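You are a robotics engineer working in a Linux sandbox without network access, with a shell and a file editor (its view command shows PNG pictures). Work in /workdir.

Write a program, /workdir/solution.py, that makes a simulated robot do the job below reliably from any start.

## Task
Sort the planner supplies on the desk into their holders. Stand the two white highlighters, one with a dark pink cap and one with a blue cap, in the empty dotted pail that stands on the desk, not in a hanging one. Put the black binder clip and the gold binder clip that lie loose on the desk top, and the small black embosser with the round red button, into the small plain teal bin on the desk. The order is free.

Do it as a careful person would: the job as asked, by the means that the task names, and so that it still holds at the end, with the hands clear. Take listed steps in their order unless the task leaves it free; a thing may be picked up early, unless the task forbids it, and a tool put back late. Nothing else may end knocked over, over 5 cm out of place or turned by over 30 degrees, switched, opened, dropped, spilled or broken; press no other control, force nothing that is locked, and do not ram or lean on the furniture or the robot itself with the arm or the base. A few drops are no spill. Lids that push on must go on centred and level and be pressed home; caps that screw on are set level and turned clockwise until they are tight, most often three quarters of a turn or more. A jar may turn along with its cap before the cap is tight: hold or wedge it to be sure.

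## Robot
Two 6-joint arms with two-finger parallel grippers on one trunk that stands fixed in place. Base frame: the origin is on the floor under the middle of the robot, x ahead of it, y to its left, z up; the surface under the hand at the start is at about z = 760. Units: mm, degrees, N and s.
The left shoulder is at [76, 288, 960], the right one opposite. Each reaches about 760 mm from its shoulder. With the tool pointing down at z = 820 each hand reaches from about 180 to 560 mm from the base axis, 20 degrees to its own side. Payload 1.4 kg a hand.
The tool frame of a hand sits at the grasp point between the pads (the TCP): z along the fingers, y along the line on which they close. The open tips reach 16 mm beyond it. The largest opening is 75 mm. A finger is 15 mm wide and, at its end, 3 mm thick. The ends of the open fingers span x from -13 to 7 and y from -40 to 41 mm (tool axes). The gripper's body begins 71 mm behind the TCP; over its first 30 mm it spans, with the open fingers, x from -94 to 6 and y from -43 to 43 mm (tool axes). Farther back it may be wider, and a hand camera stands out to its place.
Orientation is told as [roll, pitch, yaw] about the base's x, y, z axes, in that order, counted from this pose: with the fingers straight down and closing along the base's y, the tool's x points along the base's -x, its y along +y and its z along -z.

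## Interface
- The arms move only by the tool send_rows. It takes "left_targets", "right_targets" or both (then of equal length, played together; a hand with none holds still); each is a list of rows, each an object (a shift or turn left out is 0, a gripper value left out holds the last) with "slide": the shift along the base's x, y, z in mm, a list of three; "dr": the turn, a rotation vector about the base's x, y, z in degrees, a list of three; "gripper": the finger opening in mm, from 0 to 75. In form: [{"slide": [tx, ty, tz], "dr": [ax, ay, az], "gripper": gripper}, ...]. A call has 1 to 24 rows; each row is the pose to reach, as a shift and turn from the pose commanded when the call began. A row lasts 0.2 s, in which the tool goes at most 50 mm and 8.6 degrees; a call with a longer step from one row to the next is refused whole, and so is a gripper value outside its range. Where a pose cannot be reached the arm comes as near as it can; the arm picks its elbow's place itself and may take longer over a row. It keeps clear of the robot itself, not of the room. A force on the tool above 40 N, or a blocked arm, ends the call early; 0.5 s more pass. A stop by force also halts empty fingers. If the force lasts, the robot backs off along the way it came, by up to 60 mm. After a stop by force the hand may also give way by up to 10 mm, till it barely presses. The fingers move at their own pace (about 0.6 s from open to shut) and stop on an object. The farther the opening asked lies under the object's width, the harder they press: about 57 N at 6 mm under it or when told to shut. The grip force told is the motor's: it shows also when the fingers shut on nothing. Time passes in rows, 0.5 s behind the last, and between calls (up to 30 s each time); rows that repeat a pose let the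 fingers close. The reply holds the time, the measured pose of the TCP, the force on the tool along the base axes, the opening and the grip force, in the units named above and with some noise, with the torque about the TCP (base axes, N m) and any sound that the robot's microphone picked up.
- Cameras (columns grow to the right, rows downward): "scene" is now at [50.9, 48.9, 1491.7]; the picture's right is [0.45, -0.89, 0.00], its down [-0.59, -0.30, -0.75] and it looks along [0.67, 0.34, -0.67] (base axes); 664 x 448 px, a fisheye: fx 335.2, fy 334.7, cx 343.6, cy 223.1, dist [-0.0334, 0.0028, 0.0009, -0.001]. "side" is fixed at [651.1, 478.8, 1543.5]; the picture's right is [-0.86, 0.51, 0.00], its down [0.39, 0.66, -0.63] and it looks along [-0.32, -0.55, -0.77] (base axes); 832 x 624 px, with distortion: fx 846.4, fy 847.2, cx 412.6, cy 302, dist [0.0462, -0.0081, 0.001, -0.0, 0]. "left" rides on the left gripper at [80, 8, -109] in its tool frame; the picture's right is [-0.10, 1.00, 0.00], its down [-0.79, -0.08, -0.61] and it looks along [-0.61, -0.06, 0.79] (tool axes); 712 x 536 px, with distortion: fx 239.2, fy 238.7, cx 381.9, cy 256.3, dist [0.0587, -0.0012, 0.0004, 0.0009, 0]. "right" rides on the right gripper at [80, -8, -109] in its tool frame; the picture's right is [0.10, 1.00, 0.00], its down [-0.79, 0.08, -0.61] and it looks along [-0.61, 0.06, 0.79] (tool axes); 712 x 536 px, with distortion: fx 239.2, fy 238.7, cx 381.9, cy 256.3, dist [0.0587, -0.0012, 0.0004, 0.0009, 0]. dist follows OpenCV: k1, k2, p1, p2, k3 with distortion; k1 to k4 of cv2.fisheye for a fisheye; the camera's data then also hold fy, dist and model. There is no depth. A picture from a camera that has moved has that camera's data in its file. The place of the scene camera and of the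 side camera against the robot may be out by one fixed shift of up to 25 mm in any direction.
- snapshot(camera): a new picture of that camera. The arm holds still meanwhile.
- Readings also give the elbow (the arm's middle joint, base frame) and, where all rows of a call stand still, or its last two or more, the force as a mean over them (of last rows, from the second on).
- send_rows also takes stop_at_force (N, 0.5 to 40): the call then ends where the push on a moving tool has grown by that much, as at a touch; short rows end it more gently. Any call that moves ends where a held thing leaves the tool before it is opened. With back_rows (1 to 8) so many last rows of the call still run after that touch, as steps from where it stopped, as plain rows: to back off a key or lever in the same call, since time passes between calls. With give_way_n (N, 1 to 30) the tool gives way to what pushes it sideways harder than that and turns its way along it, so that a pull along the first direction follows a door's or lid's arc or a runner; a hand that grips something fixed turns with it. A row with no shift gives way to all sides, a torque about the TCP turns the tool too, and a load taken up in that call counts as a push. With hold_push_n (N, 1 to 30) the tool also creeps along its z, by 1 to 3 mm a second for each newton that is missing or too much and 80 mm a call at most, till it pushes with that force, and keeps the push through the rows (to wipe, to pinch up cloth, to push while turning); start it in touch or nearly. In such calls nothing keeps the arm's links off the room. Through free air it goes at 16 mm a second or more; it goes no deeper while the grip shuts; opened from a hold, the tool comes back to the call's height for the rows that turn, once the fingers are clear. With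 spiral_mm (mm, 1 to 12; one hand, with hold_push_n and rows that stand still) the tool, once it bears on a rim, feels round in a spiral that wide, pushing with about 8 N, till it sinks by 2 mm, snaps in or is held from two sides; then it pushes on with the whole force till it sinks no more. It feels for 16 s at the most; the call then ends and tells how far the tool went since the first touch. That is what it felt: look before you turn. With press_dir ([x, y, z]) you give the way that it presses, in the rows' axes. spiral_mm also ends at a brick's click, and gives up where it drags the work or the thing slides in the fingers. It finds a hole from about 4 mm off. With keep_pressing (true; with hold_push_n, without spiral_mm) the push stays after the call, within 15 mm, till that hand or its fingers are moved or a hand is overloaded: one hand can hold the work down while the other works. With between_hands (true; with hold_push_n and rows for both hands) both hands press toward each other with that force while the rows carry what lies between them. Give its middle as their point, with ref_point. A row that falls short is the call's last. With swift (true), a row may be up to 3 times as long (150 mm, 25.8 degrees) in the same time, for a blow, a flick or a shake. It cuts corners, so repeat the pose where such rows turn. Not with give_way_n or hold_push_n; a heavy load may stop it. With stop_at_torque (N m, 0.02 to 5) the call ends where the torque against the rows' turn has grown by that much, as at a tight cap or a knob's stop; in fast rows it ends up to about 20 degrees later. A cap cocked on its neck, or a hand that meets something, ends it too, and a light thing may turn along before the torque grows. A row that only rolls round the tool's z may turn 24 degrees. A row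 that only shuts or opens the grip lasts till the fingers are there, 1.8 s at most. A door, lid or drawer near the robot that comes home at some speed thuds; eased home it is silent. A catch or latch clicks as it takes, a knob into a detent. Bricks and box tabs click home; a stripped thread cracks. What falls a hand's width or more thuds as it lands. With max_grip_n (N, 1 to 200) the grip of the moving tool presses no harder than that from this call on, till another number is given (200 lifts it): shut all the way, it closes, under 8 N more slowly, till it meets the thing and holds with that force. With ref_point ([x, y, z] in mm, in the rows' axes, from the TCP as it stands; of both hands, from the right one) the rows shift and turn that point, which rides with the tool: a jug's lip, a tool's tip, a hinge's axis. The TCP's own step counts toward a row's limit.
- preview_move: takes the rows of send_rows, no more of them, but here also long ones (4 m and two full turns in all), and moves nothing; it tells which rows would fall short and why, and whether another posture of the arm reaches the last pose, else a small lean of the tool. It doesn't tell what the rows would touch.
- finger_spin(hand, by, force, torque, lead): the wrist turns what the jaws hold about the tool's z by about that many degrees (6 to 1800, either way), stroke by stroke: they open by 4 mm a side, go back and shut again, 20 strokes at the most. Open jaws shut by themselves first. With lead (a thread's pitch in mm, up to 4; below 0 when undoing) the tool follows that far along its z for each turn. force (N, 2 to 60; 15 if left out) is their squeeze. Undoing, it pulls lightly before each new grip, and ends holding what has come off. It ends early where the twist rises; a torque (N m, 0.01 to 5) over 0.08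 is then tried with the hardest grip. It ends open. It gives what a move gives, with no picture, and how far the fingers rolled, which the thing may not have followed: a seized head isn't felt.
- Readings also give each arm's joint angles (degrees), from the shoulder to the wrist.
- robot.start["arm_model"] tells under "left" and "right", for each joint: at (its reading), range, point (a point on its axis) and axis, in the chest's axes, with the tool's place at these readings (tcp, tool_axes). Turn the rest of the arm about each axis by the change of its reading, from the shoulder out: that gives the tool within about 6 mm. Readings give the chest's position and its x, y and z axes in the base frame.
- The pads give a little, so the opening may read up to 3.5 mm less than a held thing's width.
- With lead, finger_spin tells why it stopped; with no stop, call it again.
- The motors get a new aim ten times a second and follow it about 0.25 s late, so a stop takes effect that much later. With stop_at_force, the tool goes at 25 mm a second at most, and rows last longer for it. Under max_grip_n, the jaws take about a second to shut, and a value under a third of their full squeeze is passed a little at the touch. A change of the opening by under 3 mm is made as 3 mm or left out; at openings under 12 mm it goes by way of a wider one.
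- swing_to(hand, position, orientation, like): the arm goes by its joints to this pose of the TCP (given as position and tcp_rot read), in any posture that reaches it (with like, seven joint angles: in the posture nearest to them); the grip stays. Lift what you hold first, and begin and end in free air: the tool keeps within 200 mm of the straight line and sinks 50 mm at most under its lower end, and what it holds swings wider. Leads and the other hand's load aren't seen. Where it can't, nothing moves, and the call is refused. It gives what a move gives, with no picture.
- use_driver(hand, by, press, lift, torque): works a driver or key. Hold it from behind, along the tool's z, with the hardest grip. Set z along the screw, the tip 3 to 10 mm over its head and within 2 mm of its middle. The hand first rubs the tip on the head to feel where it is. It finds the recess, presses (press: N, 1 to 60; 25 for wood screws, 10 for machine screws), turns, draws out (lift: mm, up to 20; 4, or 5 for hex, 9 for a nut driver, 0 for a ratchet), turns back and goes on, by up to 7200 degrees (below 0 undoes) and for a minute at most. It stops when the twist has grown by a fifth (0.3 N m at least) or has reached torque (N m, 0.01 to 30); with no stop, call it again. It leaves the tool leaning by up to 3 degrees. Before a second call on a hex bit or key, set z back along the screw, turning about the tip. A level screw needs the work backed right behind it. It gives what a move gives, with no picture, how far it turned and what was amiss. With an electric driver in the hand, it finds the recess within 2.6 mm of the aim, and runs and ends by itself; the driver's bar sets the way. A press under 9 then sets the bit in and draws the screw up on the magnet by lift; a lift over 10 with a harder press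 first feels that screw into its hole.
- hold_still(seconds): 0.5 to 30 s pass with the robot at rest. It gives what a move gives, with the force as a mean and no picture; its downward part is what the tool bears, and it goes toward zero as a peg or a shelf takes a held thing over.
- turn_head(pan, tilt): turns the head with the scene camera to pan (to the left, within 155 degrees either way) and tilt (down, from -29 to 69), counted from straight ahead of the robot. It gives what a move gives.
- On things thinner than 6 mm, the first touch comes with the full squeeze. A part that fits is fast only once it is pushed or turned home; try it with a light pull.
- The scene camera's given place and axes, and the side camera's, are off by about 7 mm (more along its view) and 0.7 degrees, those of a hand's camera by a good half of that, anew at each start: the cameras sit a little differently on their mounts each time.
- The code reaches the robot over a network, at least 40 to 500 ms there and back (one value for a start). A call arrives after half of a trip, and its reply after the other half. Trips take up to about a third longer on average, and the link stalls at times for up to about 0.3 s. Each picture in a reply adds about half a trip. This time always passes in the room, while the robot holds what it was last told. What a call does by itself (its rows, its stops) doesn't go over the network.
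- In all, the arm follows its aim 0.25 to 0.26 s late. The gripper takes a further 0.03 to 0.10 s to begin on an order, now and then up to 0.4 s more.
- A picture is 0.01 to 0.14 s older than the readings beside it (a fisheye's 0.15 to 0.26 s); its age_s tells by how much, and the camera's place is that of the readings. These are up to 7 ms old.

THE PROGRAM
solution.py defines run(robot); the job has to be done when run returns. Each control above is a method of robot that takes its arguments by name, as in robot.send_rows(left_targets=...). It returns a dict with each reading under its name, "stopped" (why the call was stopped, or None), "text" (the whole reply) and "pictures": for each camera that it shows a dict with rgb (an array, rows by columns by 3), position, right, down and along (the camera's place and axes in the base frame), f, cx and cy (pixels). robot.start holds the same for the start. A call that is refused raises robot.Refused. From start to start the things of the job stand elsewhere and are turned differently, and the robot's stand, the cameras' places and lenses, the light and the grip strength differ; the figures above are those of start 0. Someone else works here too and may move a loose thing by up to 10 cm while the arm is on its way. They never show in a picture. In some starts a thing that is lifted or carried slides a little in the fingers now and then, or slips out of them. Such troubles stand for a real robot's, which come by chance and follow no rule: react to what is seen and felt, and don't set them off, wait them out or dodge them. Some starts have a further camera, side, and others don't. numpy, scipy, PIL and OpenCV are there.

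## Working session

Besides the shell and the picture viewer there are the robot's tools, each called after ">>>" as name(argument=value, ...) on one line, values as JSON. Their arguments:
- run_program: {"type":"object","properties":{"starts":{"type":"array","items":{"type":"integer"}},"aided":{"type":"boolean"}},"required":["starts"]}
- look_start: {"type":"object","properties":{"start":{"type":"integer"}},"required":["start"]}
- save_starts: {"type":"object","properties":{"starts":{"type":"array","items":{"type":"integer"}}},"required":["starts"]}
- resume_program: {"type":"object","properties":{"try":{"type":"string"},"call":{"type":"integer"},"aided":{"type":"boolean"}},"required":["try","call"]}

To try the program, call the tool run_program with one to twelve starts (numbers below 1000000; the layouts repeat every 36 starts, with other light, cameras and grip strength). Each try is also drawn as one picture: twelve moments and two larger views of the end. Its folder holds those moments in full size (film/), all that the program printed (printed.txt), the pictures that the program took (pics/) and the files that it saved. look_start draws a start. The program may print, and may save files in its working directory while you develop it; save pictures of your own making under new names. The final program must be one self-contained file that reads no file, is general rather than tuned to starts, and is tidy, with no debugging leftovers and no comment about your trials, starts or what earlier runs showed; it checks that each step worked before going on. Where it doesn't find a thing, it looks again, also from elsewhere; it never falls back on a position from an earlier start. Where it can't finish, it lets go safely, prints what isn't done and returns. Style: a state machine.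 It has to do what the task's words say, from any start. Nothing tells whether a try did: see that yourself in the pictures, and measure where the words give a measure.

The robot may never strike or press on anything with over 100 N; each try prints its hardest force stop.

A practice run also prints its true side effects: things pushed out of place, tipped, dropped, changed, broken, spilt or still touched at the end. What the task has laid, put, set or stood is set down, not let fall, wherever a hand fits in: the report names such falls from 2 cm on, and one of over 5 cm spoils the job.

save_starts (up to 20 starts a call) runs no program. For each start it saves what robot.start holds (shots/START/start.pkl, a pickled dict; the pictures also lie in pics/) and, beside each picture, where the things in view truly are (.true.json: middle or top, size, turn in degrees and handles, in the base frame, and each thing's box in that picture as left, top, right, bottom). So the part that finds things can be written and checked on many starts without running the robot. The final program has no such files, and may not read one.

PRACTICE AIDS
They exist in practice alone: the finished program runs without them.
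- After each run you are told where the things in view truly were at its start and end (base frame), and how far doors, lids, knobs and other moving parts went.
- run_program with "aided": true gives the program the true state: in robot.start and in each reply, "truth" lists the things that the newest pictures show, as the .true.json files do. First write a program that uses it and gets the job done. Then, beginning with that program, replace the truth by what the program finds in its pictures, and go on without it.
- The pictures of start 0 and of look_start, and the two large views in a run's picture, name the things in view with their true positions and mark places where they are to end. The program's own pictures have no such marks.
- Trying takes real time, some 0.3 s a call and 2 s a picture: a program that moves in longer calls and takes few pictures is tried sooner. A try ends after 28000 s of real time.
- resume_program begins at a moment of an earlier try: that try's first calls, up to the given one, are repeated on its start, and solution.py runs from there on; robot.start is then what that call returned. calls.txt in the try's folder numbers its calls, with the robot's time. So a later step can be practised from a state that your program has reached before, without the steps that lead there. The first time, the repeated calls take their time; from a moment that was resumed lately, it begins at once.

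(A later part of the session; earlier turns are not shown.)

>>> run_program(starts=[216,217,218,219,220,221,222,223,224,225,226,227], aided=false)

```text
start 216: the program ran to its end; ended at 302 s after 172 calls; force stops 0; side effects: none; picture: runs/027_start216/film.png
truly, at the start (base frame, mm): highlighter middle [407.0, -20.0, 766.0], turned 93.0 degrees; third dotted pail top [577.0, -151.0, 764.0], turned -82.0 degrees; highlighter middle [344.0, -89.0, 766.0], turned 93.0 degrees; flower embosser middle [561.0, -33.0, 770.0], turned 179.0 degrees; mini bin middle [449.0, 159.0, 790.0], turned -150.0 degrees; binder clip middle [340.0, 132.0, 768.0], turned 93.0 degrees; binder clip middle [298.0, 62.0, 768.0], turned -137.0 degrees; felt pen middle [489.0, -494.0, 821.0], turned -93.0 degrees; foil press middle [518.0, -499.0, 792.0], turned -90.0 degrees; foil press power button middle [472.0, -677.0, 818.0], slid to -0.0 (shut 0.0, open 2.0); foil press reverse button middle [472.0, -727.0, 818.0], slid to -0.0 (shut 0.0, open 2.0); washi tape roll middle [450.0, 330.0, 767.0], turned -90.0 degrees; embosser button middle [558.0, -33.0, 801.0], slid to -0.0 (shut 0.0, open 7.0); artificial succulent middle [595.0, 147.0, 827.0], turned -90.0 degrees; foil press heat dial middle [564.0, -704.0, 821.0], turned to 0.0 degrees (shut 0.0, open 100.0)
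truly, at the end (base frame, mm): highlighter middle [563.0, -139.0, 827.0], turned -17.0 degrees; third dotted pail top [577.0, -151.0, 764.0], turned -82.0 degrees; highlighter middle [551.0, -148.0, 830.0], turned 2.0 degrees; flower embosser middle [435.0, 162.0, 786.0], turned -144.0 degrees; mini bin middle [451.0, 157.0, 790.0], turned -148.0 degrees; binder clip middle [462.0, 148.0, 772.0], turned 3.0 degrees; binder clip middle [461.0, 179.0, 772.0], turned -176.0 degrees; paint brush middle [385.0, 610.0, 764.0], turned -87.0 degrees; foil press power button middle [472.0, -677.0, 818.0], slid to -0.0 (shut 0.0, open 2.0); foil press reverse button middle [472.0, -727.0, 818.0], slid to -0.0 (shut 0.0, open 2.0); rubber stamp middle [440.0, 810.0, 792.0], turned -90.0 degrees
truly, parts that move: foil press power button slides from 0 (shut) to 2 (open) mm: -0 at the start, -0 to -0 on the way, -0 at the end; foil press reverse button slides from 0 (shut) to 2 (open) mm: -0 at the start, -0 to -0 on the way, -0 at the end; embosser button slides from 0 (shut) to 7 (open) mm: -0 at the start, -0 to -0 on the way, -0 at the end; foil press heat dial turns from 0 (shut) to 100 (open) degrees: 0 at the start, 0 to 0 on the way, 0 at the end; second striped planner cover turns from 0 (shut) to 175 (open) degrees: 0 at the start, 0 to 0 on the way, 0 at the end; hutch drawer slides from 0 (shut) to 164 (open) mm: 0 at the start, 0 to 0 on the way, 0 at the end
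Done: the gold clip is in the bin.
Done: the black clip is in the bin.
Done: the embosser is in the bin.
Done: the blue highlighter is in the pail.
Done: the pink highlighter is in the pail.

start 217: the program ran to its end; ended at 327 s after 184 calls; force stops 0; side effects: none; picture: runs/027_start217/film.png
truly, at the start (base frame, mm): highlighter middle [430.0, -18.0, 766.0], turned -83.0 degrees; third dotted pail top [533.0, -92.0, 764.0], turned 112.0 degrees; highlighter middle [372.0, -165.0, 766.0], turned 136.0 degrees; flower embosser middle [655.0, 82.0, 770.0], turned -102.0 degrees; mini bin middle [400.0, 281.0, 790.0], turned 35.0 degrees; binder clip middle [563.0, 66.0, 768.0], turned 109.0 degrees; binder clip middle [503.0, 70.0, 768.0], turned -107.0 degrees; felt pen middle [539.0, -444.0, 821.0], turned -93.0 degrees; foil press power button middle [522.0, -627.0, 818.0], slid to -0.0 (shut 0.0, open 2.0); foil press middle [568.0, -449.0, 792.0], turned -90.0 degrees; washi tape roll middle [500.0, 380.0, 767.0], turned -90.0 degrees; foil press reverse button middle [522.0, -677.0, 818.0], slid to -0.0 (shut 0.0, open 2.0); artificial succulent middle [645.0, 197.0, 827.0], turned -90.0 degrees; dotted pail middle [533.0, -92.0, 845.0], turned 112.0 degrees; embosser button middle [654.0, 79.0, 801.0], slid to -0.0 (shut 0.0, open 7.0); foil press heat dial middle [614.0, -654.0, 821.0], turned to 0.0 degrees (shut 0.0, open 100.0)
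truly, at the end (base frame, mm): highlighter middle [527.0, -102.0, 824.0], turned 33.0 degrees; third dotted pail top [533.0, -92.0, 764.0], turned 112.0 degrees; highlighter middle [510.0, -95.0, 829.0], turned 176.0 degrees; flower embosser middle [405.0, 293.0, 774.0], turned -57.0 degrees; mini bin middle [394.0, 282.0, 790.0], turned 33.0 degrees; binder clip middle [382.0, 254.0, 772.0], turned 123.0 degrees; binder clip middle [365.0, 275.0, 772.0], turned -147.0 degrees; paint brush middle [435.0, 660.0, 764.0], turned -87.0 degrees
truly, parts that move: foil press power button slides from 0 (shut) to 2 (open) mm: -0 at the start, -0 to -0 on the way, -0 at the end; foil press reverse button slides from 0 (shut) to 2 (open) mm: -0 at the start, -0 to -0 on the way, -0 at the end; embosser button slides from 0 (shut) to 7 (open) mm: -0 at the start, -0 to -0 on the way, -0 at the end; foil press heat dial turns from 0 (shut) to 100 (open) degrees: 0 at the start, 0 to 0 on the way, 0 at the end; hutch drawer slides from 0 (shut) to 164 (open) mm: 0 at the start, 0 to 0 on the way, 0 at the end; stapler arm turns from 0 (shut) to 9 (open) degrees: -0 at the start, -0 to -0 on the way, -0 at the end; second striped planner cover turns from 0 (shut) to 175 (open) degrees: 0 at the start, 0 to 0 on the way, 0 at the end
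Done: the gold clip is in the bin.
Done: the black clip is in the bin.
Done: the embosser is in the bin.
Done: the blue highlighter is in the pail.
Done: the pink highlighter is in the pail.

start 218: the program ran to its end; ended at 332 s after 172 calls; force stops 0; side effects: none; picture: runs/027_start218/film.png
truly, at the start (base frame, mm): highlighter middle [401.0, -131.0, 766.0], turned 78.0 degrees; third dotted pail top [547.0, -58.0, 764.0], turned -113.0 degrees; highlighter middle [337.0, -37.0, 766.0], turned -75.0 degrees; flower embosser middle [499.0, 89.0, 770.0], turned -167.0 degrees; mini bin middle [450.0, 236.0, 790.0], turned 89.0 degrees; binder clip middle [419.0, 43.0, 768.0], turned -86.0 degrees; binder clip middle [355.0, 176.0, 768.0], turned -29.0 degrees; felt pen middle [489.0, -494.0, 821.0], turned -93.0 degrees; washi tape roll middle [450.0, 330.0, 767.0], turned -90.0 degrees; embosser button middle [496.0, 89.0, 801.0], slid to -0.0 (shut 0.0, open 7.0); foil press middle [518.0, -499.0, 792.0], turned -90.0 degrees; artificial succulent middle [595.0, 147.0, 827.0], turned -90.0 degrees; foil press power button middle [472.0, -677.0, 818.0], slid to -0.0 (shut 0.0, open 2.0); chipboard divider middle [515.0, 446.0, 761.0], turned -92.0 degrees; memo pad middle [710.0, 145.0, 1014.0], turned -88.0 degrees; foil press reverse button middle [472.0, -727.0, 818.0], slid to -0.0 (shut 0.0, open 2.0)
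truly, at the end (base frame, mm): highlighter middle [536.0, -48.0, 826.0], turned -14.0 degrees; third dotted pail top [547.0, -58.0, 764.0], turned -113.0 degrees; highlighter middle [523.0, -55.0, 829.0], turned 1.0 degrees; flower embosser middle [445.0, 245.0, 784.0], turned 97.0 degrees; mini bin middle [447.0, 235.0, 790.0], turned 87.0 degrees; binder clip middle [465.0, 211.0, 777.0], turned -11.0 degrees; binder clip middle [430.0, 210.0, 772.0], turned 82.0 degrees; paint brush middle [385.0, 610.0, 764.0], turned -87.0 degrees; foil press power button middle [472.0, -677.0, 818.0], slid to -0.0 (shut 0.0, open 2.0); foil press reverse button middle [472.0, -727.0, 818.0], slid to -0.0 (shut 0.0, open 2.0); felt pen middle [489.0, -494.0, 821.0], turned -93.0 degrees; rubber stamp middle [440.0, 810.0, 792.0], turned -90.0 degrees
truly, parts that move: embosser button slides from 0 (shut) to 7 (open) mm: -0 at the start, -0 to -0 on the way, -0 at the end; foil press power button slides from 0 (shut) to 2 (open) mm: -0 at the start, -0 to -0 on the way, -0 at the end; foil press reverse button slides from 0 (shut) to 2 (open) mm: -0 at the start, -0 to -0 on the way, -0 at the end; foil press heat dial turns from 0 (shut) to 100 (open) degrees: 0 at the start, 0 to 0 on the way, 0 at the end; second striped planner cover turns from 0 (shut) to 175 (open) degrees: 0 at the start, 0 to 0 on the way, 0 at the end; leather album cover turns from 0 (shut) to 175 (open) degrees: 0 at the start, 0 to 0 on the way, 0 at the end; hutch drawer slides from 0 (shut) to 164 (open) mm: 0 at the start, 0 to 0 on the way, 0 at the end
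Done: the gold clip is in the bin.
Done: the black clip is in the bin.
Done: the embosser is in the bin.
Done: the blue highlighter is in the pail.
Done: the pink highlighter is in the pail.

start 219: the program ran to its end; ended at 402 s after 175 calls; force stops 0; side effects: none; picture: runs/027_start219/film.png
truly, at the start (base frame, mm): highlighter middle [382.0, -234.0, 766.0], turned -15.0 degrees; third dotted pail top [541.0, -179.0, 764.0], turned -168.0 degrees; highlighter middle [394.0, -63.0, 766.0], turned 154.0 degrees; flower embosser middle [609.0, -10.0, 770.0], turned 107.0 degrees; mini bin middle [478.0, 169.0, 790.0], turned -5.0 degrees; binder clip middle [367.0, 52.0, 768.0], turned 170.0 degrees; binder clip middle [540.0, 53.0, 768.0], turned 32.0 degrees; dotted pail middle [541.0, -179.0, 845.0], turned -168.0 degrees; embosser button middle [608.0, -7.0, 801.0], slid to -0.0 (shut 0.0, open 7.0); washi tape roll middle [500.0, 280.0, 767.0], turned -90.0 degrees; artificial succulent middle [645.0, 97.0, 827.0], turned -90.0 degrees
truly, at the end (base frame, mm): highlighter middle [557.0, -162.0, 828.0], turned -177.0 degrees; third dotted pail top [541.0, -179.0, 764.0], turned -168.0 degrees; highlighter middle [546.0, -205.0, 830.0], turned -71.0 degrees; flower embosser middle [462.0, 174.0, 789.0], turned 79.0 degrees; mini bin middle [480.0, 168.0, 790.0], turned -6.0 degrees; binder clip middle [488.0, 142.0, 776.0], turned -47.0 degrees; binder clip middle [503.0, 180.0, 772.0], turned -2.0 degrees; paint brush middle [435.0, 560.0, 764.0], turned -87.0 degrees
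truly, parts that move: embosser button slides from 0 (shut) to 7 (open) mm: -0 at the start, -0 to -0 on the way, -0 at the end; hutch drawer slides from 0 (shut) to 164 (open) mm: 0 at the start, 0 to 0 on the way, 0 at the end; foil press power button slides from 0 (shut) to 2 (open) mm: -0 at the start, -0 to -0 on the way, -0 at the end
Done: the gold clip is in the bin.
Done: the black clip is in the bin.
Done: the embosser is in the bin.
Done: the blue highlighter is in the pail.
Done: the pink highlighter is in the pail.

start 220: the program ran to its end; ended at 356 s after 183 calls; force stops 0; side effects: none; picture: runs/027_start220/film.png
truly, at the start (base frame, mm): highlighter middle [405.0, -1.0, 766.0], turned -146.0 degrees; third dotted pail top [550.0, -134.0, 764.0], turned 19.0 degrees; highlighter middle [385.0, -199.0, 766.0], turned -14.0 degrees; flower embosser middle [611.0, -31.0, 770.0], turned 83.0 degrees; mini bin middle [344.0, 206.0, 790.0], turned 4.0 degrees; binder clip middle [515.0, 35.0, 768.0], turned 90.0 degrees; binder clip middle [518.0, 120.0, 768.0], turned 57.0 degrees; dotted pail middle [550.0, -134.0, 845.0], turned 19.0 degrees; washi tape roll middle [500.0, 330.0, 767.0], turned -90.0 degrees; embosser button middle [612.0, -28.0, 801.0], slid to -0.0 (shut 0.0, open 7.0); artificial succulent middle [645.0, 147.0, 827.0], turned -90.0 degrees
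truly, at the end (base frame, mm): highlighter middle [553.0, -110.0, 829.0], turned 118.0 degrees; third dotted pail top [550.0, -134.0, 764.0], turned 19.0 degrees; highlighter middle [521.0, -127.0, 830.0], turned 41.0 degrees; flower embosser middle [355.0, 202.0, 782.0], turned 92.0 degrees; mini bin middle [344.0, 206.0, 790.0], turned 4.0 degrees; binder clip middle [321.0, 221.0, 772.0], turned 1.0 degrees; binder clip middle [319.0, 191.0, 772.0], turned 93.0 degrees; paint brush middle [435.0, 610.0, 764.0], turned -87.0 degrees; foil press power button middle [522.0, -677.0, 818.0], slid to -0.0 (shut 0.0, open 2.0)
truly, parts that move: embosser button slides from 0 (shut) to 7 (open) mm: -0 at the start, -0 to -0 on the way, -0 at the end; foil press power button slides from 0 (shut) to 2 (open) mm: -0 at the start, -0 to -0 on the way, -0 at the end; foil press heat dial turns from 0 (shut) to 100 (open) degrees: 0 at the start, 0 to 0 on the way, 0 at the end; leather album cover turns from 0 (shut) to 175 (open) degrees: 0 at the start, 0 to 0 on the way, 0 at the end; second striped planner cover turns from 0 (shut) to 175 (open) degrees: 0 at the start, 0 to 0 on the way, 0 at the end; first striped planner cover turns from 0 (shut) to 175 (open) degrees: 0 at the start, 0 to 0 on the way, 0 at the end; hutch drawer slides from 0 (shut) to 164 (open) mm: 0 at the start, 0 to 0 on the way, 0 at the end
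Done: the gold clip is in the bin.
Done: the black clip is in the bin.
Done: the embosser is in the bin.
Done: the blue highlighter is in the pail.
Done: the pink highlighter is in the pail.

start 221: the program ran to its end; ended at 408 s after 177 calls; force stops 0; side effects: none; picture: runs/027_start221/film.png
truly, at the start (base frame, mm): highlighter middle [423.0, -153.0, 766.0], turned 145.0 degrees; third dotted pail top [666.0, -122.0, 764.0], turned -153.0 degrees; highlighter middle [454.0, -5.0, 766.0], turned 117.0 degrees; flower embosser middle [623.0, 5.0, 770.0], turned 46.0 degrees; mini bin middle [433.0, 210.0, 790.0], turned 100.0 degrees; binder clip middle [609.0, 103.0, 768.0], turned 171.0 degrees; binder clip middle [567.0, 113.0, 768.0], turned -3.0 degrees; embosser button middle [626.0, 7.0, 801.0], slid to -0.0 (shut 0.0, open 7.0); dotted pail middle [666.0, -122.0, 845.0], turned -153.0 degrees
truly, at the end (base frame, mm): highlighter middle [648.0, -112.0, 828.0], turned 114.0 degrees; third dotted pail top [666.0, -122.0, 764.0], turned -153.0 degrees; highlighter middle [672.0, -99.0, 829.0], turned -123.0 degrees; flower embosser middle [431.0, 219.0, 788.0], turned 92.0 degrees; mini bin middle [429.0, 207.0, 790.0], turned 95.0 degrees; binder clip middle [445.0, 188.0, 772.0], turned -34.0 degrees; binder clip middle [417.0, 191.0, 772.0], turned -34.0 degrees
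truly, parts that move: embosser button slides from 0 (shut) to 7 (open) mm: -0 at the start, -0 to -0 on the way, -0 at the end; foil press power button slides from 0 (shut) to 2 (open) mm: -0 at the start, -0 to -0 on the way, -0 at the end; foil press reverse button slides from 0 (shut) to 2 (open) mm: -0 at the start, -0 to -0 on the way, -0 at the end; foil press heat dial turns from 0 (shut) to 100 (open) degrees: 0 at the start, 0 to 0 on the way, 0 at the end; hutch drawer slides from 0 (shut) to 164 (open) mm: 0 at the start, 0 to 0 on the way, 0 at the end; second striped planner cover turns from 0 (shut) to 175 (open) degrees: 0 at the start, 0 to 0 on the way, 0 at the end; first striped planner cover turns from 0 (shut) to 175 (open) degrees: 0 at the start, 0 to 0 on the way, 0 at the end
Done: the gold clip is in the bin.
Done: the black clip is in the bin.
Done: the embosser is in the bin.
Done: the blue highlighter is in the pail.
Done: the pink highlighter is in the pail.

start 222: the program ran to its end; ended at 351 s after 174 calls; force stops 0; side effects: none; picture: runs/027_start222/film.png
truly, at the start (base frame, mm): highlighter middle [377.0, -116.0, 766.0], turned 58.0 degrees; highlighter middle [376.0, -20.0, 766.0], turned -8.0 degrees; flower embosser middle [602.0, -16.0, 770.0], turned -111.0 degrees; mini bin middle [470.0, 178.0, 790.0], turned -11.0 degrees; binder clip middle [521.0, 68.0, 768.0], turned 53.0 degrees; binder clip middle [461.0, -73.0, 768.0], turned 14.0 degrees; washi tape roll middle [500.0, 280.0, 767.0], turned -90.0 degrees; dotted pail middle [599.0, -136.0, 845.0], turned 28.0 degrees; embosser button middle [601.0, -19.0, 801.0], slid to -0.0 (shut 0.0, open 7.0); artificial succulent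 middle [645.0, 97.0, 827.0], turned -90.0 degrees
truly, at the end (base frame, mm): highlighter middle [603.0, -112.0, 828.0], turned 126.0 degrees; third dotted pail top [599.0, -136.0, 764.0], turned 28.0 degrees; highlighter middle [580.0, -131.0, 828.0], turned -30.0 degrees; flower embosser middle [455.0, 184.0, 774.0], turned -94.0 degrees; mini bin middle [469.0, 178.0, 790.0], turned -11.0 degrees; binder clip middle [491.0, 149.0, 779.0], turned 171.0 degrees; binder clip middle [499.0, 188.0, 772.0], turned -11.0 degrees; paint brush middle [435.0, 560.0, 764.0], turned -87.0 degrees
truly, parts that move: embosser button slides from 0 (shut) to 7 (open) mm: -0 at the start, -0 to 0.1 on the way, -0 at the end; hutch drawer slides from 0 (shut) to 164 (open) mm: 0 at the start, 0 to 0 on the way, 0 at the end; foil press power button slides from 0 (shut) to 2 (open) mm: -0 at the start, -0 to -0 on the way, -0 at the end
Done: the gold clip is in the bin.
Done: the black clip is in the bin.
Done: the embosser is in the bin.
Done: the blue highlighter is in the pail.
Done: the pink highlighter is in the pail.

start 223: the program ran to its end; ended at 365 s after 179 calls; force stops 0; side effects: none; picture: runs/027_start223/film.png
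truly, at the start (base frame, mm): highlighter middle [461.0, -109.0, 766.0], turned 94.0 degrees; highlighter middle [396.0, -46.0, 766.0], turned 117.0 degrees; flower embosser middle [579.0, 61.0, 770.0], turned 93.0 degrees; mini bin middle [460.0, 119.0, 790.0], turned -83.0 degrees; binder clip middle [373.0, 94.0, 768.0], turned -134.0 degrees; binder clip middle [370.0, 172.0, 768.0], turned -68.0 degrees; dotted pail middle [619.0, -114.0, 845.0], turned 88.0 degrees; embosser button middle [579.0, 64.0, 801.0], slid to -0.0 (shut 0.0, open 7.0); washi tape roll middle [500.0, 330.0, 767.0], turned -90.0 degrees; artificial succulent middle [645.0, 147.0, 827.0], turned -90.0 degrees
truly, at the end (base frame, mm): highlighter middle [598.0, -96.0, 831.0], turned 168.0 degrees; highlighter middle [597.0, -122.0, 829.0], turned 179.0 degrees; flower embosser middle [448.0, 128.0, 788.0], turned 101.0 degrees; mini bin middle [458.0, 118.0, 790.0], turned -83.0 degrees; binder clip middle [474.0, 115.0, 772.0], turned 99.0 degrees; binder clip middle [446.0, 92.0, 772.0], turned -71.0 degrees; paint brush middle [435.0, 610.0, 764.0], turned -87.0 degrees
truly, parts that move: embosser button slides from 0 (shut) to 7 (open) mm: -0 at the start, -0 to -0 on the way, -0 at the end; foil press power button slides from 0 (shut) to 2 (open) mm: -0 at the start, -0 to -0 on the way, -0 at the end; foil press reverse button slides from 0 (shut) to 2 (open) mm: -0 at the start, -0 to -0 on the way, -0 at the end; foil press heat dial turns from 0 (shut) to 100 (open) degrees: 0 at the start, 0 to 0 on the way, 0 at the end; second striped planner cover turns from 0 (shut) to 175 (open) degrees: 0 at the start, 0 to 0 on the way, 0 at the end; first striped planner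 cover turns from 0 (shut) to 175 (open) degrees: 0 at the start, 0 to 0 on the way, 0 at the end; hutch drawer slides from 0 (shut) to 164 (open) mm: 0 at the start, 0 to 0 on the way, 0 at the end
Done: the gold clip is in the bin.
Done: the black clip is in the bin.
Done: the embosser is in the bin.
Done: the blue highlighter is in the pail.
Done: the pink highlighter is in the pail.

start 224: the program ran to its end; ended at 368 s after 183 calls; force stops 0; side effects: none; picture: runs/027_start224/film.png
truly, at the start (base frame, mm): highlighter middle [376.0, -51.0, 766.0], turned 47.0 degrees; third dotted pail top [564.0, -90.0, 764.0], turned 101.0 degrees; highlighter middle [404.0, 111.0, 766.0], turned 155.0 degrees; flower embosser middle [639.0, 27.0, 770.0], turned 125.0 degrees; mini bin middle [490.0, 282.0, 790.0], turned -3.0 degrees; binder clip middle [565.0, 159.0, 768.0], turned -39.0 degrees; binder clip middle [354.0, 230.0, 768.0], turned -144.0 degrees; dotted pail middle [564.0, -90.0, 845.0], turned 101.0 degrees; washi tape roll middle [500.0, 380.0, 767.0], turned -90.0 degrees; artificial succulent middle [645.0, 197.0, 827.0], turned -90.0 degrees; embosser button middle [637.0, 30.0, 801.0], slid to -0.0 (shut 0.0, open 7.0)
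truly, at the end (base frame, mm): highlighter middle [542.0, -108.0, 830.0], turned 1.0 degrees; third dotted pail top [564.0, -90.0, 764.0], turned 101.0 degrees; highlighter middle [538.0, -86.0, 830.0], turned -171.0 degrees; flower embosser middle [501.0, 272.0, 786.0], turned -179.0 degrees; mini bin middle [486.0, 283.0, 790.0], turned -1.0 degrees; binder clip middle [496.0, 298.0, 772.0], turned 122.0 degrees; binder clip middle [465.0, 288.0, 772.0], turned -148.0 degrees; paint brush middle [435.0, 660.0, 764.0], turned -87.0 degrees; foil press power button middle [522.0, -627.0, 818.0], slid to -0.0 (shut 0.0, open 2.0)
truly, parts that move: embosser button slides from 0 (shut) to 7 (open) mm: -0 at the start, -0 to -0 on the way, -0 at the end; hutch drawer slides from 0 (shut) to 164 (open) mm: 0 at the start, 0 to 0 on the way, 0 at the end; foil press power button slides from 0 (shut) to 2 (open) mm: -0 at the start, -0 to -0 on the way, -0 at the end; leather album cover turns from 0 (shut) to 175 (open) degrees: 0 at the start, 0 to 0 on the way, 0 at the end; first striped planner cover turns from 0 (shut) to 175 (open) degrees: 0 at the start, 0 to 0 on the way, 0 at the end
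Done: the gold clip is in the bin.
Done: the black clip is in the bin.
Done: the embosser is in the bin.
Done: the blue highlighter is in the pail.
Done: the pink highlighter is in the pail.

start 225: the program ran to its end; ended at 421 s after 186 calls; force stops 0; side effects: none; picture: runs/027_start225/film.png
truly, at the start (base frame, mm): highlighter middle [570.0, -37.0, 766.0], turned 172.0 degrees; third dotted pail top [567.0, -168.0, 764.0], turned 16.0 degrees; highlighter middle [441.0, -102.0, 766.0], turned 70.0 degrees; flower embosser middle [692.0, 2.0, 770.0], turned -106.0 degrees; mini bin middle [566.0, 139.0, 790.0], turned -8.0 degrees; binder clip middle [573.0, 34.0, 768.0], turned -16.0 degrees; binder clip middle [423.0, 4.0, 768.0], turned -2.0 degrees; dotted pail middle [567.0, -168.0, 845.0], turned 16.0 degrees; washi tape roll middle [550.0, 280.0, 767.0], turned -90.0 degrees; artificial succulent middle [695.0, 97.0, 827.0], turned -90.0 degrees
truly, at the end (base frame, mm): highlighter middle [557.0, -194.0, 831.0], turned -108.0 degrees; third dotted pail top [567.0, -168.0, 764.0], turned 16.0 degrees; highlighter middle [552.0, -147.0, 830.0], turned 129.0 degrees; flower embosser middle [554.0, 147.0, 774.0], turned -99.0 degrees; mini bin middle [571.0, 138.0, 790.0], turned -9.0 degrees; binder clip middle [598.0, 150.0, 779.0], turned 2.0 degrees; binder clip middle [586.0, 118.0, 772.0], turned 168.0 degrees; paint brush middle [485.0, 560.0, 764.0], turned -87.0 degrees
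truly, parts that move: embosser button slides from 0 (shut) to 7 (open) mm: -0 at the start, -0 to -0 on the way, -0 at the end; hutch drawer slides from 0 (shut) to 164 (open) mm: 0 at the start, 0 to 0 on the way, 0 at the end; stapler arm turns from 0 (shut) to 9 (open) degrees: -0 at the start, -0 to -0 on the way, -0 at the end
Done: the gold clip is in the bin.
Done: the black clip is in the bin.
Done: the embosser is in the bin.
Done: the blue highlighter is in the pail.
Done: the pink highlighter is in the pail.

start 226: the program ran to its end; ended at 393 s after 204 calls; force stops 0; side effects: none; picture: runs/027_start226/film.png
truly, at the start (base frame, mm): highlighter middle [448.0, -41.0, 766.0], turned -96.0 degrees; highlighter middle [408.0, -187.0, 766.0], turned -113.0 degrees; flower embosser middle [661.0, -2.0, 770.0], turned 1.0 degrees; mini bin middle [427.0, 121.0, 790.0], turned 100.0 degrees; binder clip middle [552.0, -95.0, 768.0], turned -149.0 degrees; binder clip middle [390.0, 11.0, 768.0], turned -127.0 degrees; dotted pail middle [671.0, -118.0, 845.0], turned -5.0 degrees; washi tape roll middle [550.0, 280.0, 767.0], turned -90.0 degrees; embosser button middle [664.0, -2.0, 801.0], slid to -0.0 (shut 0.0, open 7.0)
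truly, at the end (base frame, mm): highlighter middle [655.0, -132.0, 827.0], turned -98.0 degrees; third dotted pail top [671.0, -118.0, 764.0], turned -5.0 degrees; highlighter middle [672.0, -135.0, 826.0], turned -106.0 degrees; flower embosser middle [430.0, 109.0, 784.0], turned -6.0 degrees; mini bin middle [426.0, 121.0, 790.0], turned 100.0 degrees; binder clip middle [405.0, 137.0, 772.0], turned -81.0 degrees; binder clip middle [438.0, 147.0, 772.0], turned -88.0 degrees; paint brush middle [485.0, 560.0, 764.0], turned -87.0 degrees
truly, parts that move: embosser button slides from 0 (shut) to 7 (open) mm: -0 at the start, -0 to -0 on the way, -0 at the end; hutch drawer slides from 0 (shut) to 164 (open) mm: 0 at the start, 0 to 0 on the way, 0 at the end; stapler arm turns from 0 (shut) to 9 (open) degrees: -0 at the start, -0 to -0 on the way, -0 at the end
lift: stopped in row 7 (left hand): the held thing left the tool; the commanded pose is now the measured one
recover: the embosser has slipped out of the fingers
Done: the gold clip is in the bin.
Done: the black clip is in the bin.
Done: the embosser is in the bin.
Done: the blue highlighter is in the pail.
Done: the pink highlighter is in the pail.

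start 227: the program ran to its end; ended at 346 s after 172 calls; force stops 0; side effects: none; picture: runs/027_start227/film.png
truly, at the start (base frame, mm): highlighter middle [437.0, -176.0, 766.0], turned 1.0 degrees; third dotted pail top [531.0, -36.0, 764.0], turned -168.0 degrees; highlighter middle [381.0, -90.0, 766.0], turned 50.0 degrees; flower embosser middle [649.0, 15.0, 770.0], turned 61.0 degrees; mini bin middle [404.0, 234.0, 790.0], turned 102.0 degrees; binder clip middle [555.0, 77.0, 768.0], turned 18.0 degrees; binder clip middle [389.0, 7.0, 768.0], turned 69.0 degrees; felt pen middle [539.0, -494.0, 821.0], turned -93.0 degrees; dotted pail middle [531.0, -36.0, 845.0], turned -168.0 degrees; washi tape roll middle [500.0, 330.0, 767.0], turned -90.0 degrees; foil press middle [568.0, -499.0, 792.0], turned -90.0 degrees; artificial succulent middle [645.0, 147.0, 827.0], turned -90.0 degrees; foil press reverse button middle [522.0, -727.0, 818.0], slid to -0.0 (shut 0.0, open 2.0); embosser button middle [651.0, 18.0, 801.0], slid to -0.0 (shut 0.0, open 7.0)
truly, at the end (base frame, mm): highlighter middle [524.0, -23.0, 825.0], turned -64.0 degrees; third dotted pail top [531.0, -36.0, 764.0], turned -168.0 degrees; highlighter middle [545.0, -14.0, 830.0], turned -148.0 degrees; flower embosser middle [403.0, 251.0, 774.0], turned 11.0 degrees; mini bin middle [404.0, 234.0, 790.0], turned 101.0 degrees; binder clip middle [420.0, 215.0, 772.0], turned -167.0 degrees; binder clip middle [392.0, 212.0, 772.0], turned 102.0 degrees; paint brush middle [435.0, 610.0, 764.0], turned -87.0 degrees
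truly, parts that move: foil press reverse button slides from 0 (shut) to 2 (open) mm: -0 at the start, -0 to -0 on the way, -0 at the end; embosser button slides from 0 (shut) to 7 (open) mm: -0 at the start, -0 to -0 on the way, -0 at the end; foil press power button slides from 0 (shut) to 2 (open) mm: -0 at the start, -0 to -0 on the way, -0 at the end; foil press heat dial turns from 0 (shut) to 100 (open) degrees: 0 at the start, 0 to 0 on the way, 0 at the end; hutch drawer slides from 0 (shut) to 164 (open) mm: 0 at the start, 0 to 0 on the way, 0 at the end; stapler arm turns from 0 (shut) to 9 (open) degrees: -0 at the start, -0 to -0 on the way, -0 at the end
Done: the gold clip is in the bin.
Done: the black clip is in the bin.
Done: the embosser is in the bin.
Done: the blue highlighter is in the pail.
Done: the pink highlighter is in the pail.
```

View /workdir/runs/027_start219/film.png

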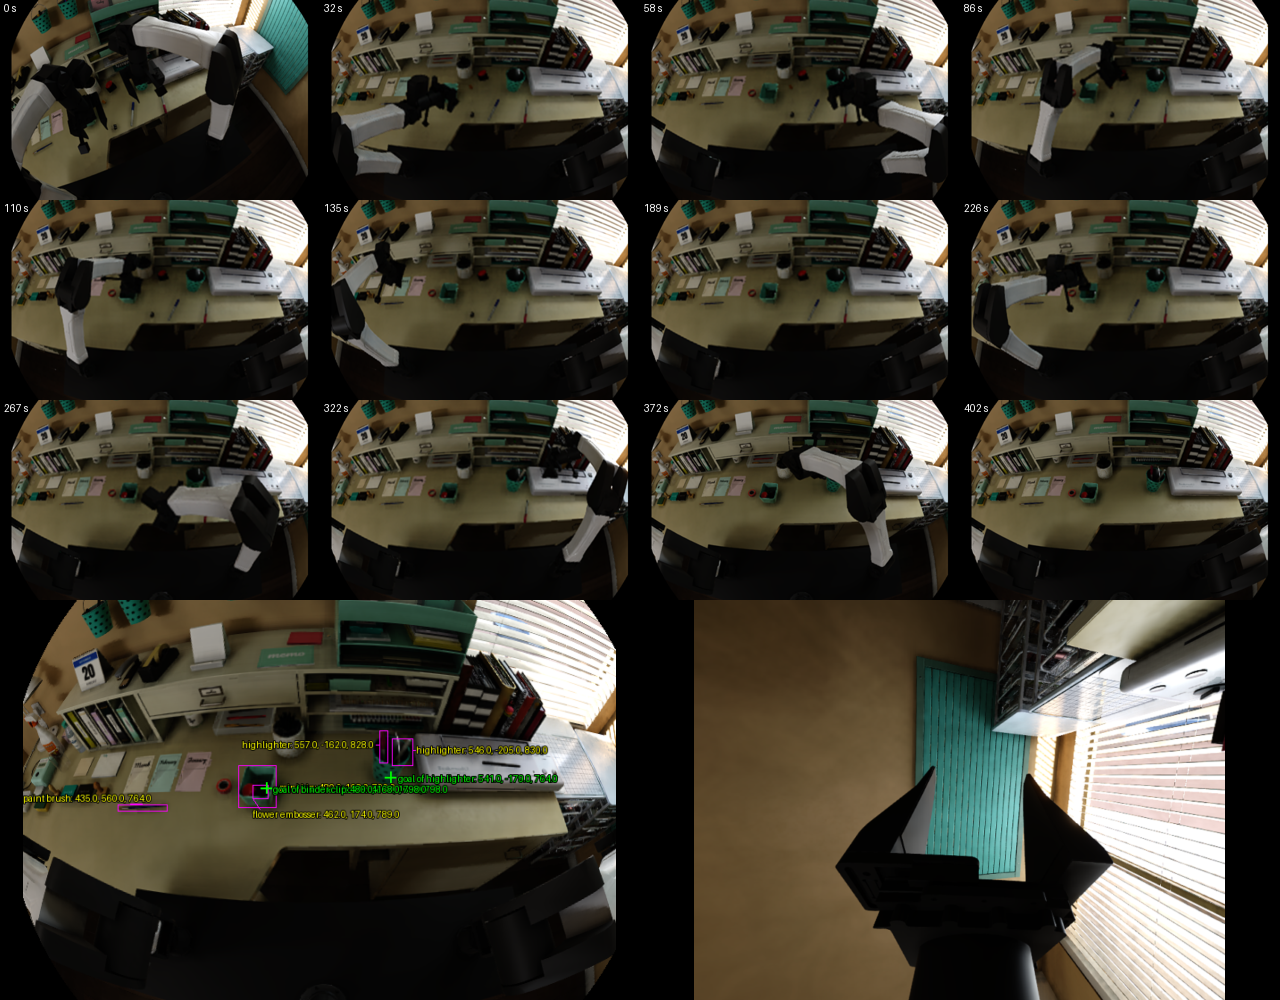

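```bash
cd /workdir; ls runs/027_start219 runs/027_start219/film; ls runs/027_start219/pics | tail -8
```

```text
runs/027_start219:
calls.txt
film
film.png
pics
printed.txt
solution.py

runs/027_start219/film:
00_0s.png
01_32s.png
02_58s.png
03_86s.png
04_110s.png
05_135s.png
06_189s.png
07_226s.png
08_267s.png
09_322s.png
10_372s.png
11_402s.png
198_scene.json
198_scene.png
201_right.json
201_right.png
205_right.json
205_right.png
208_scene.json
208_scene.png
```

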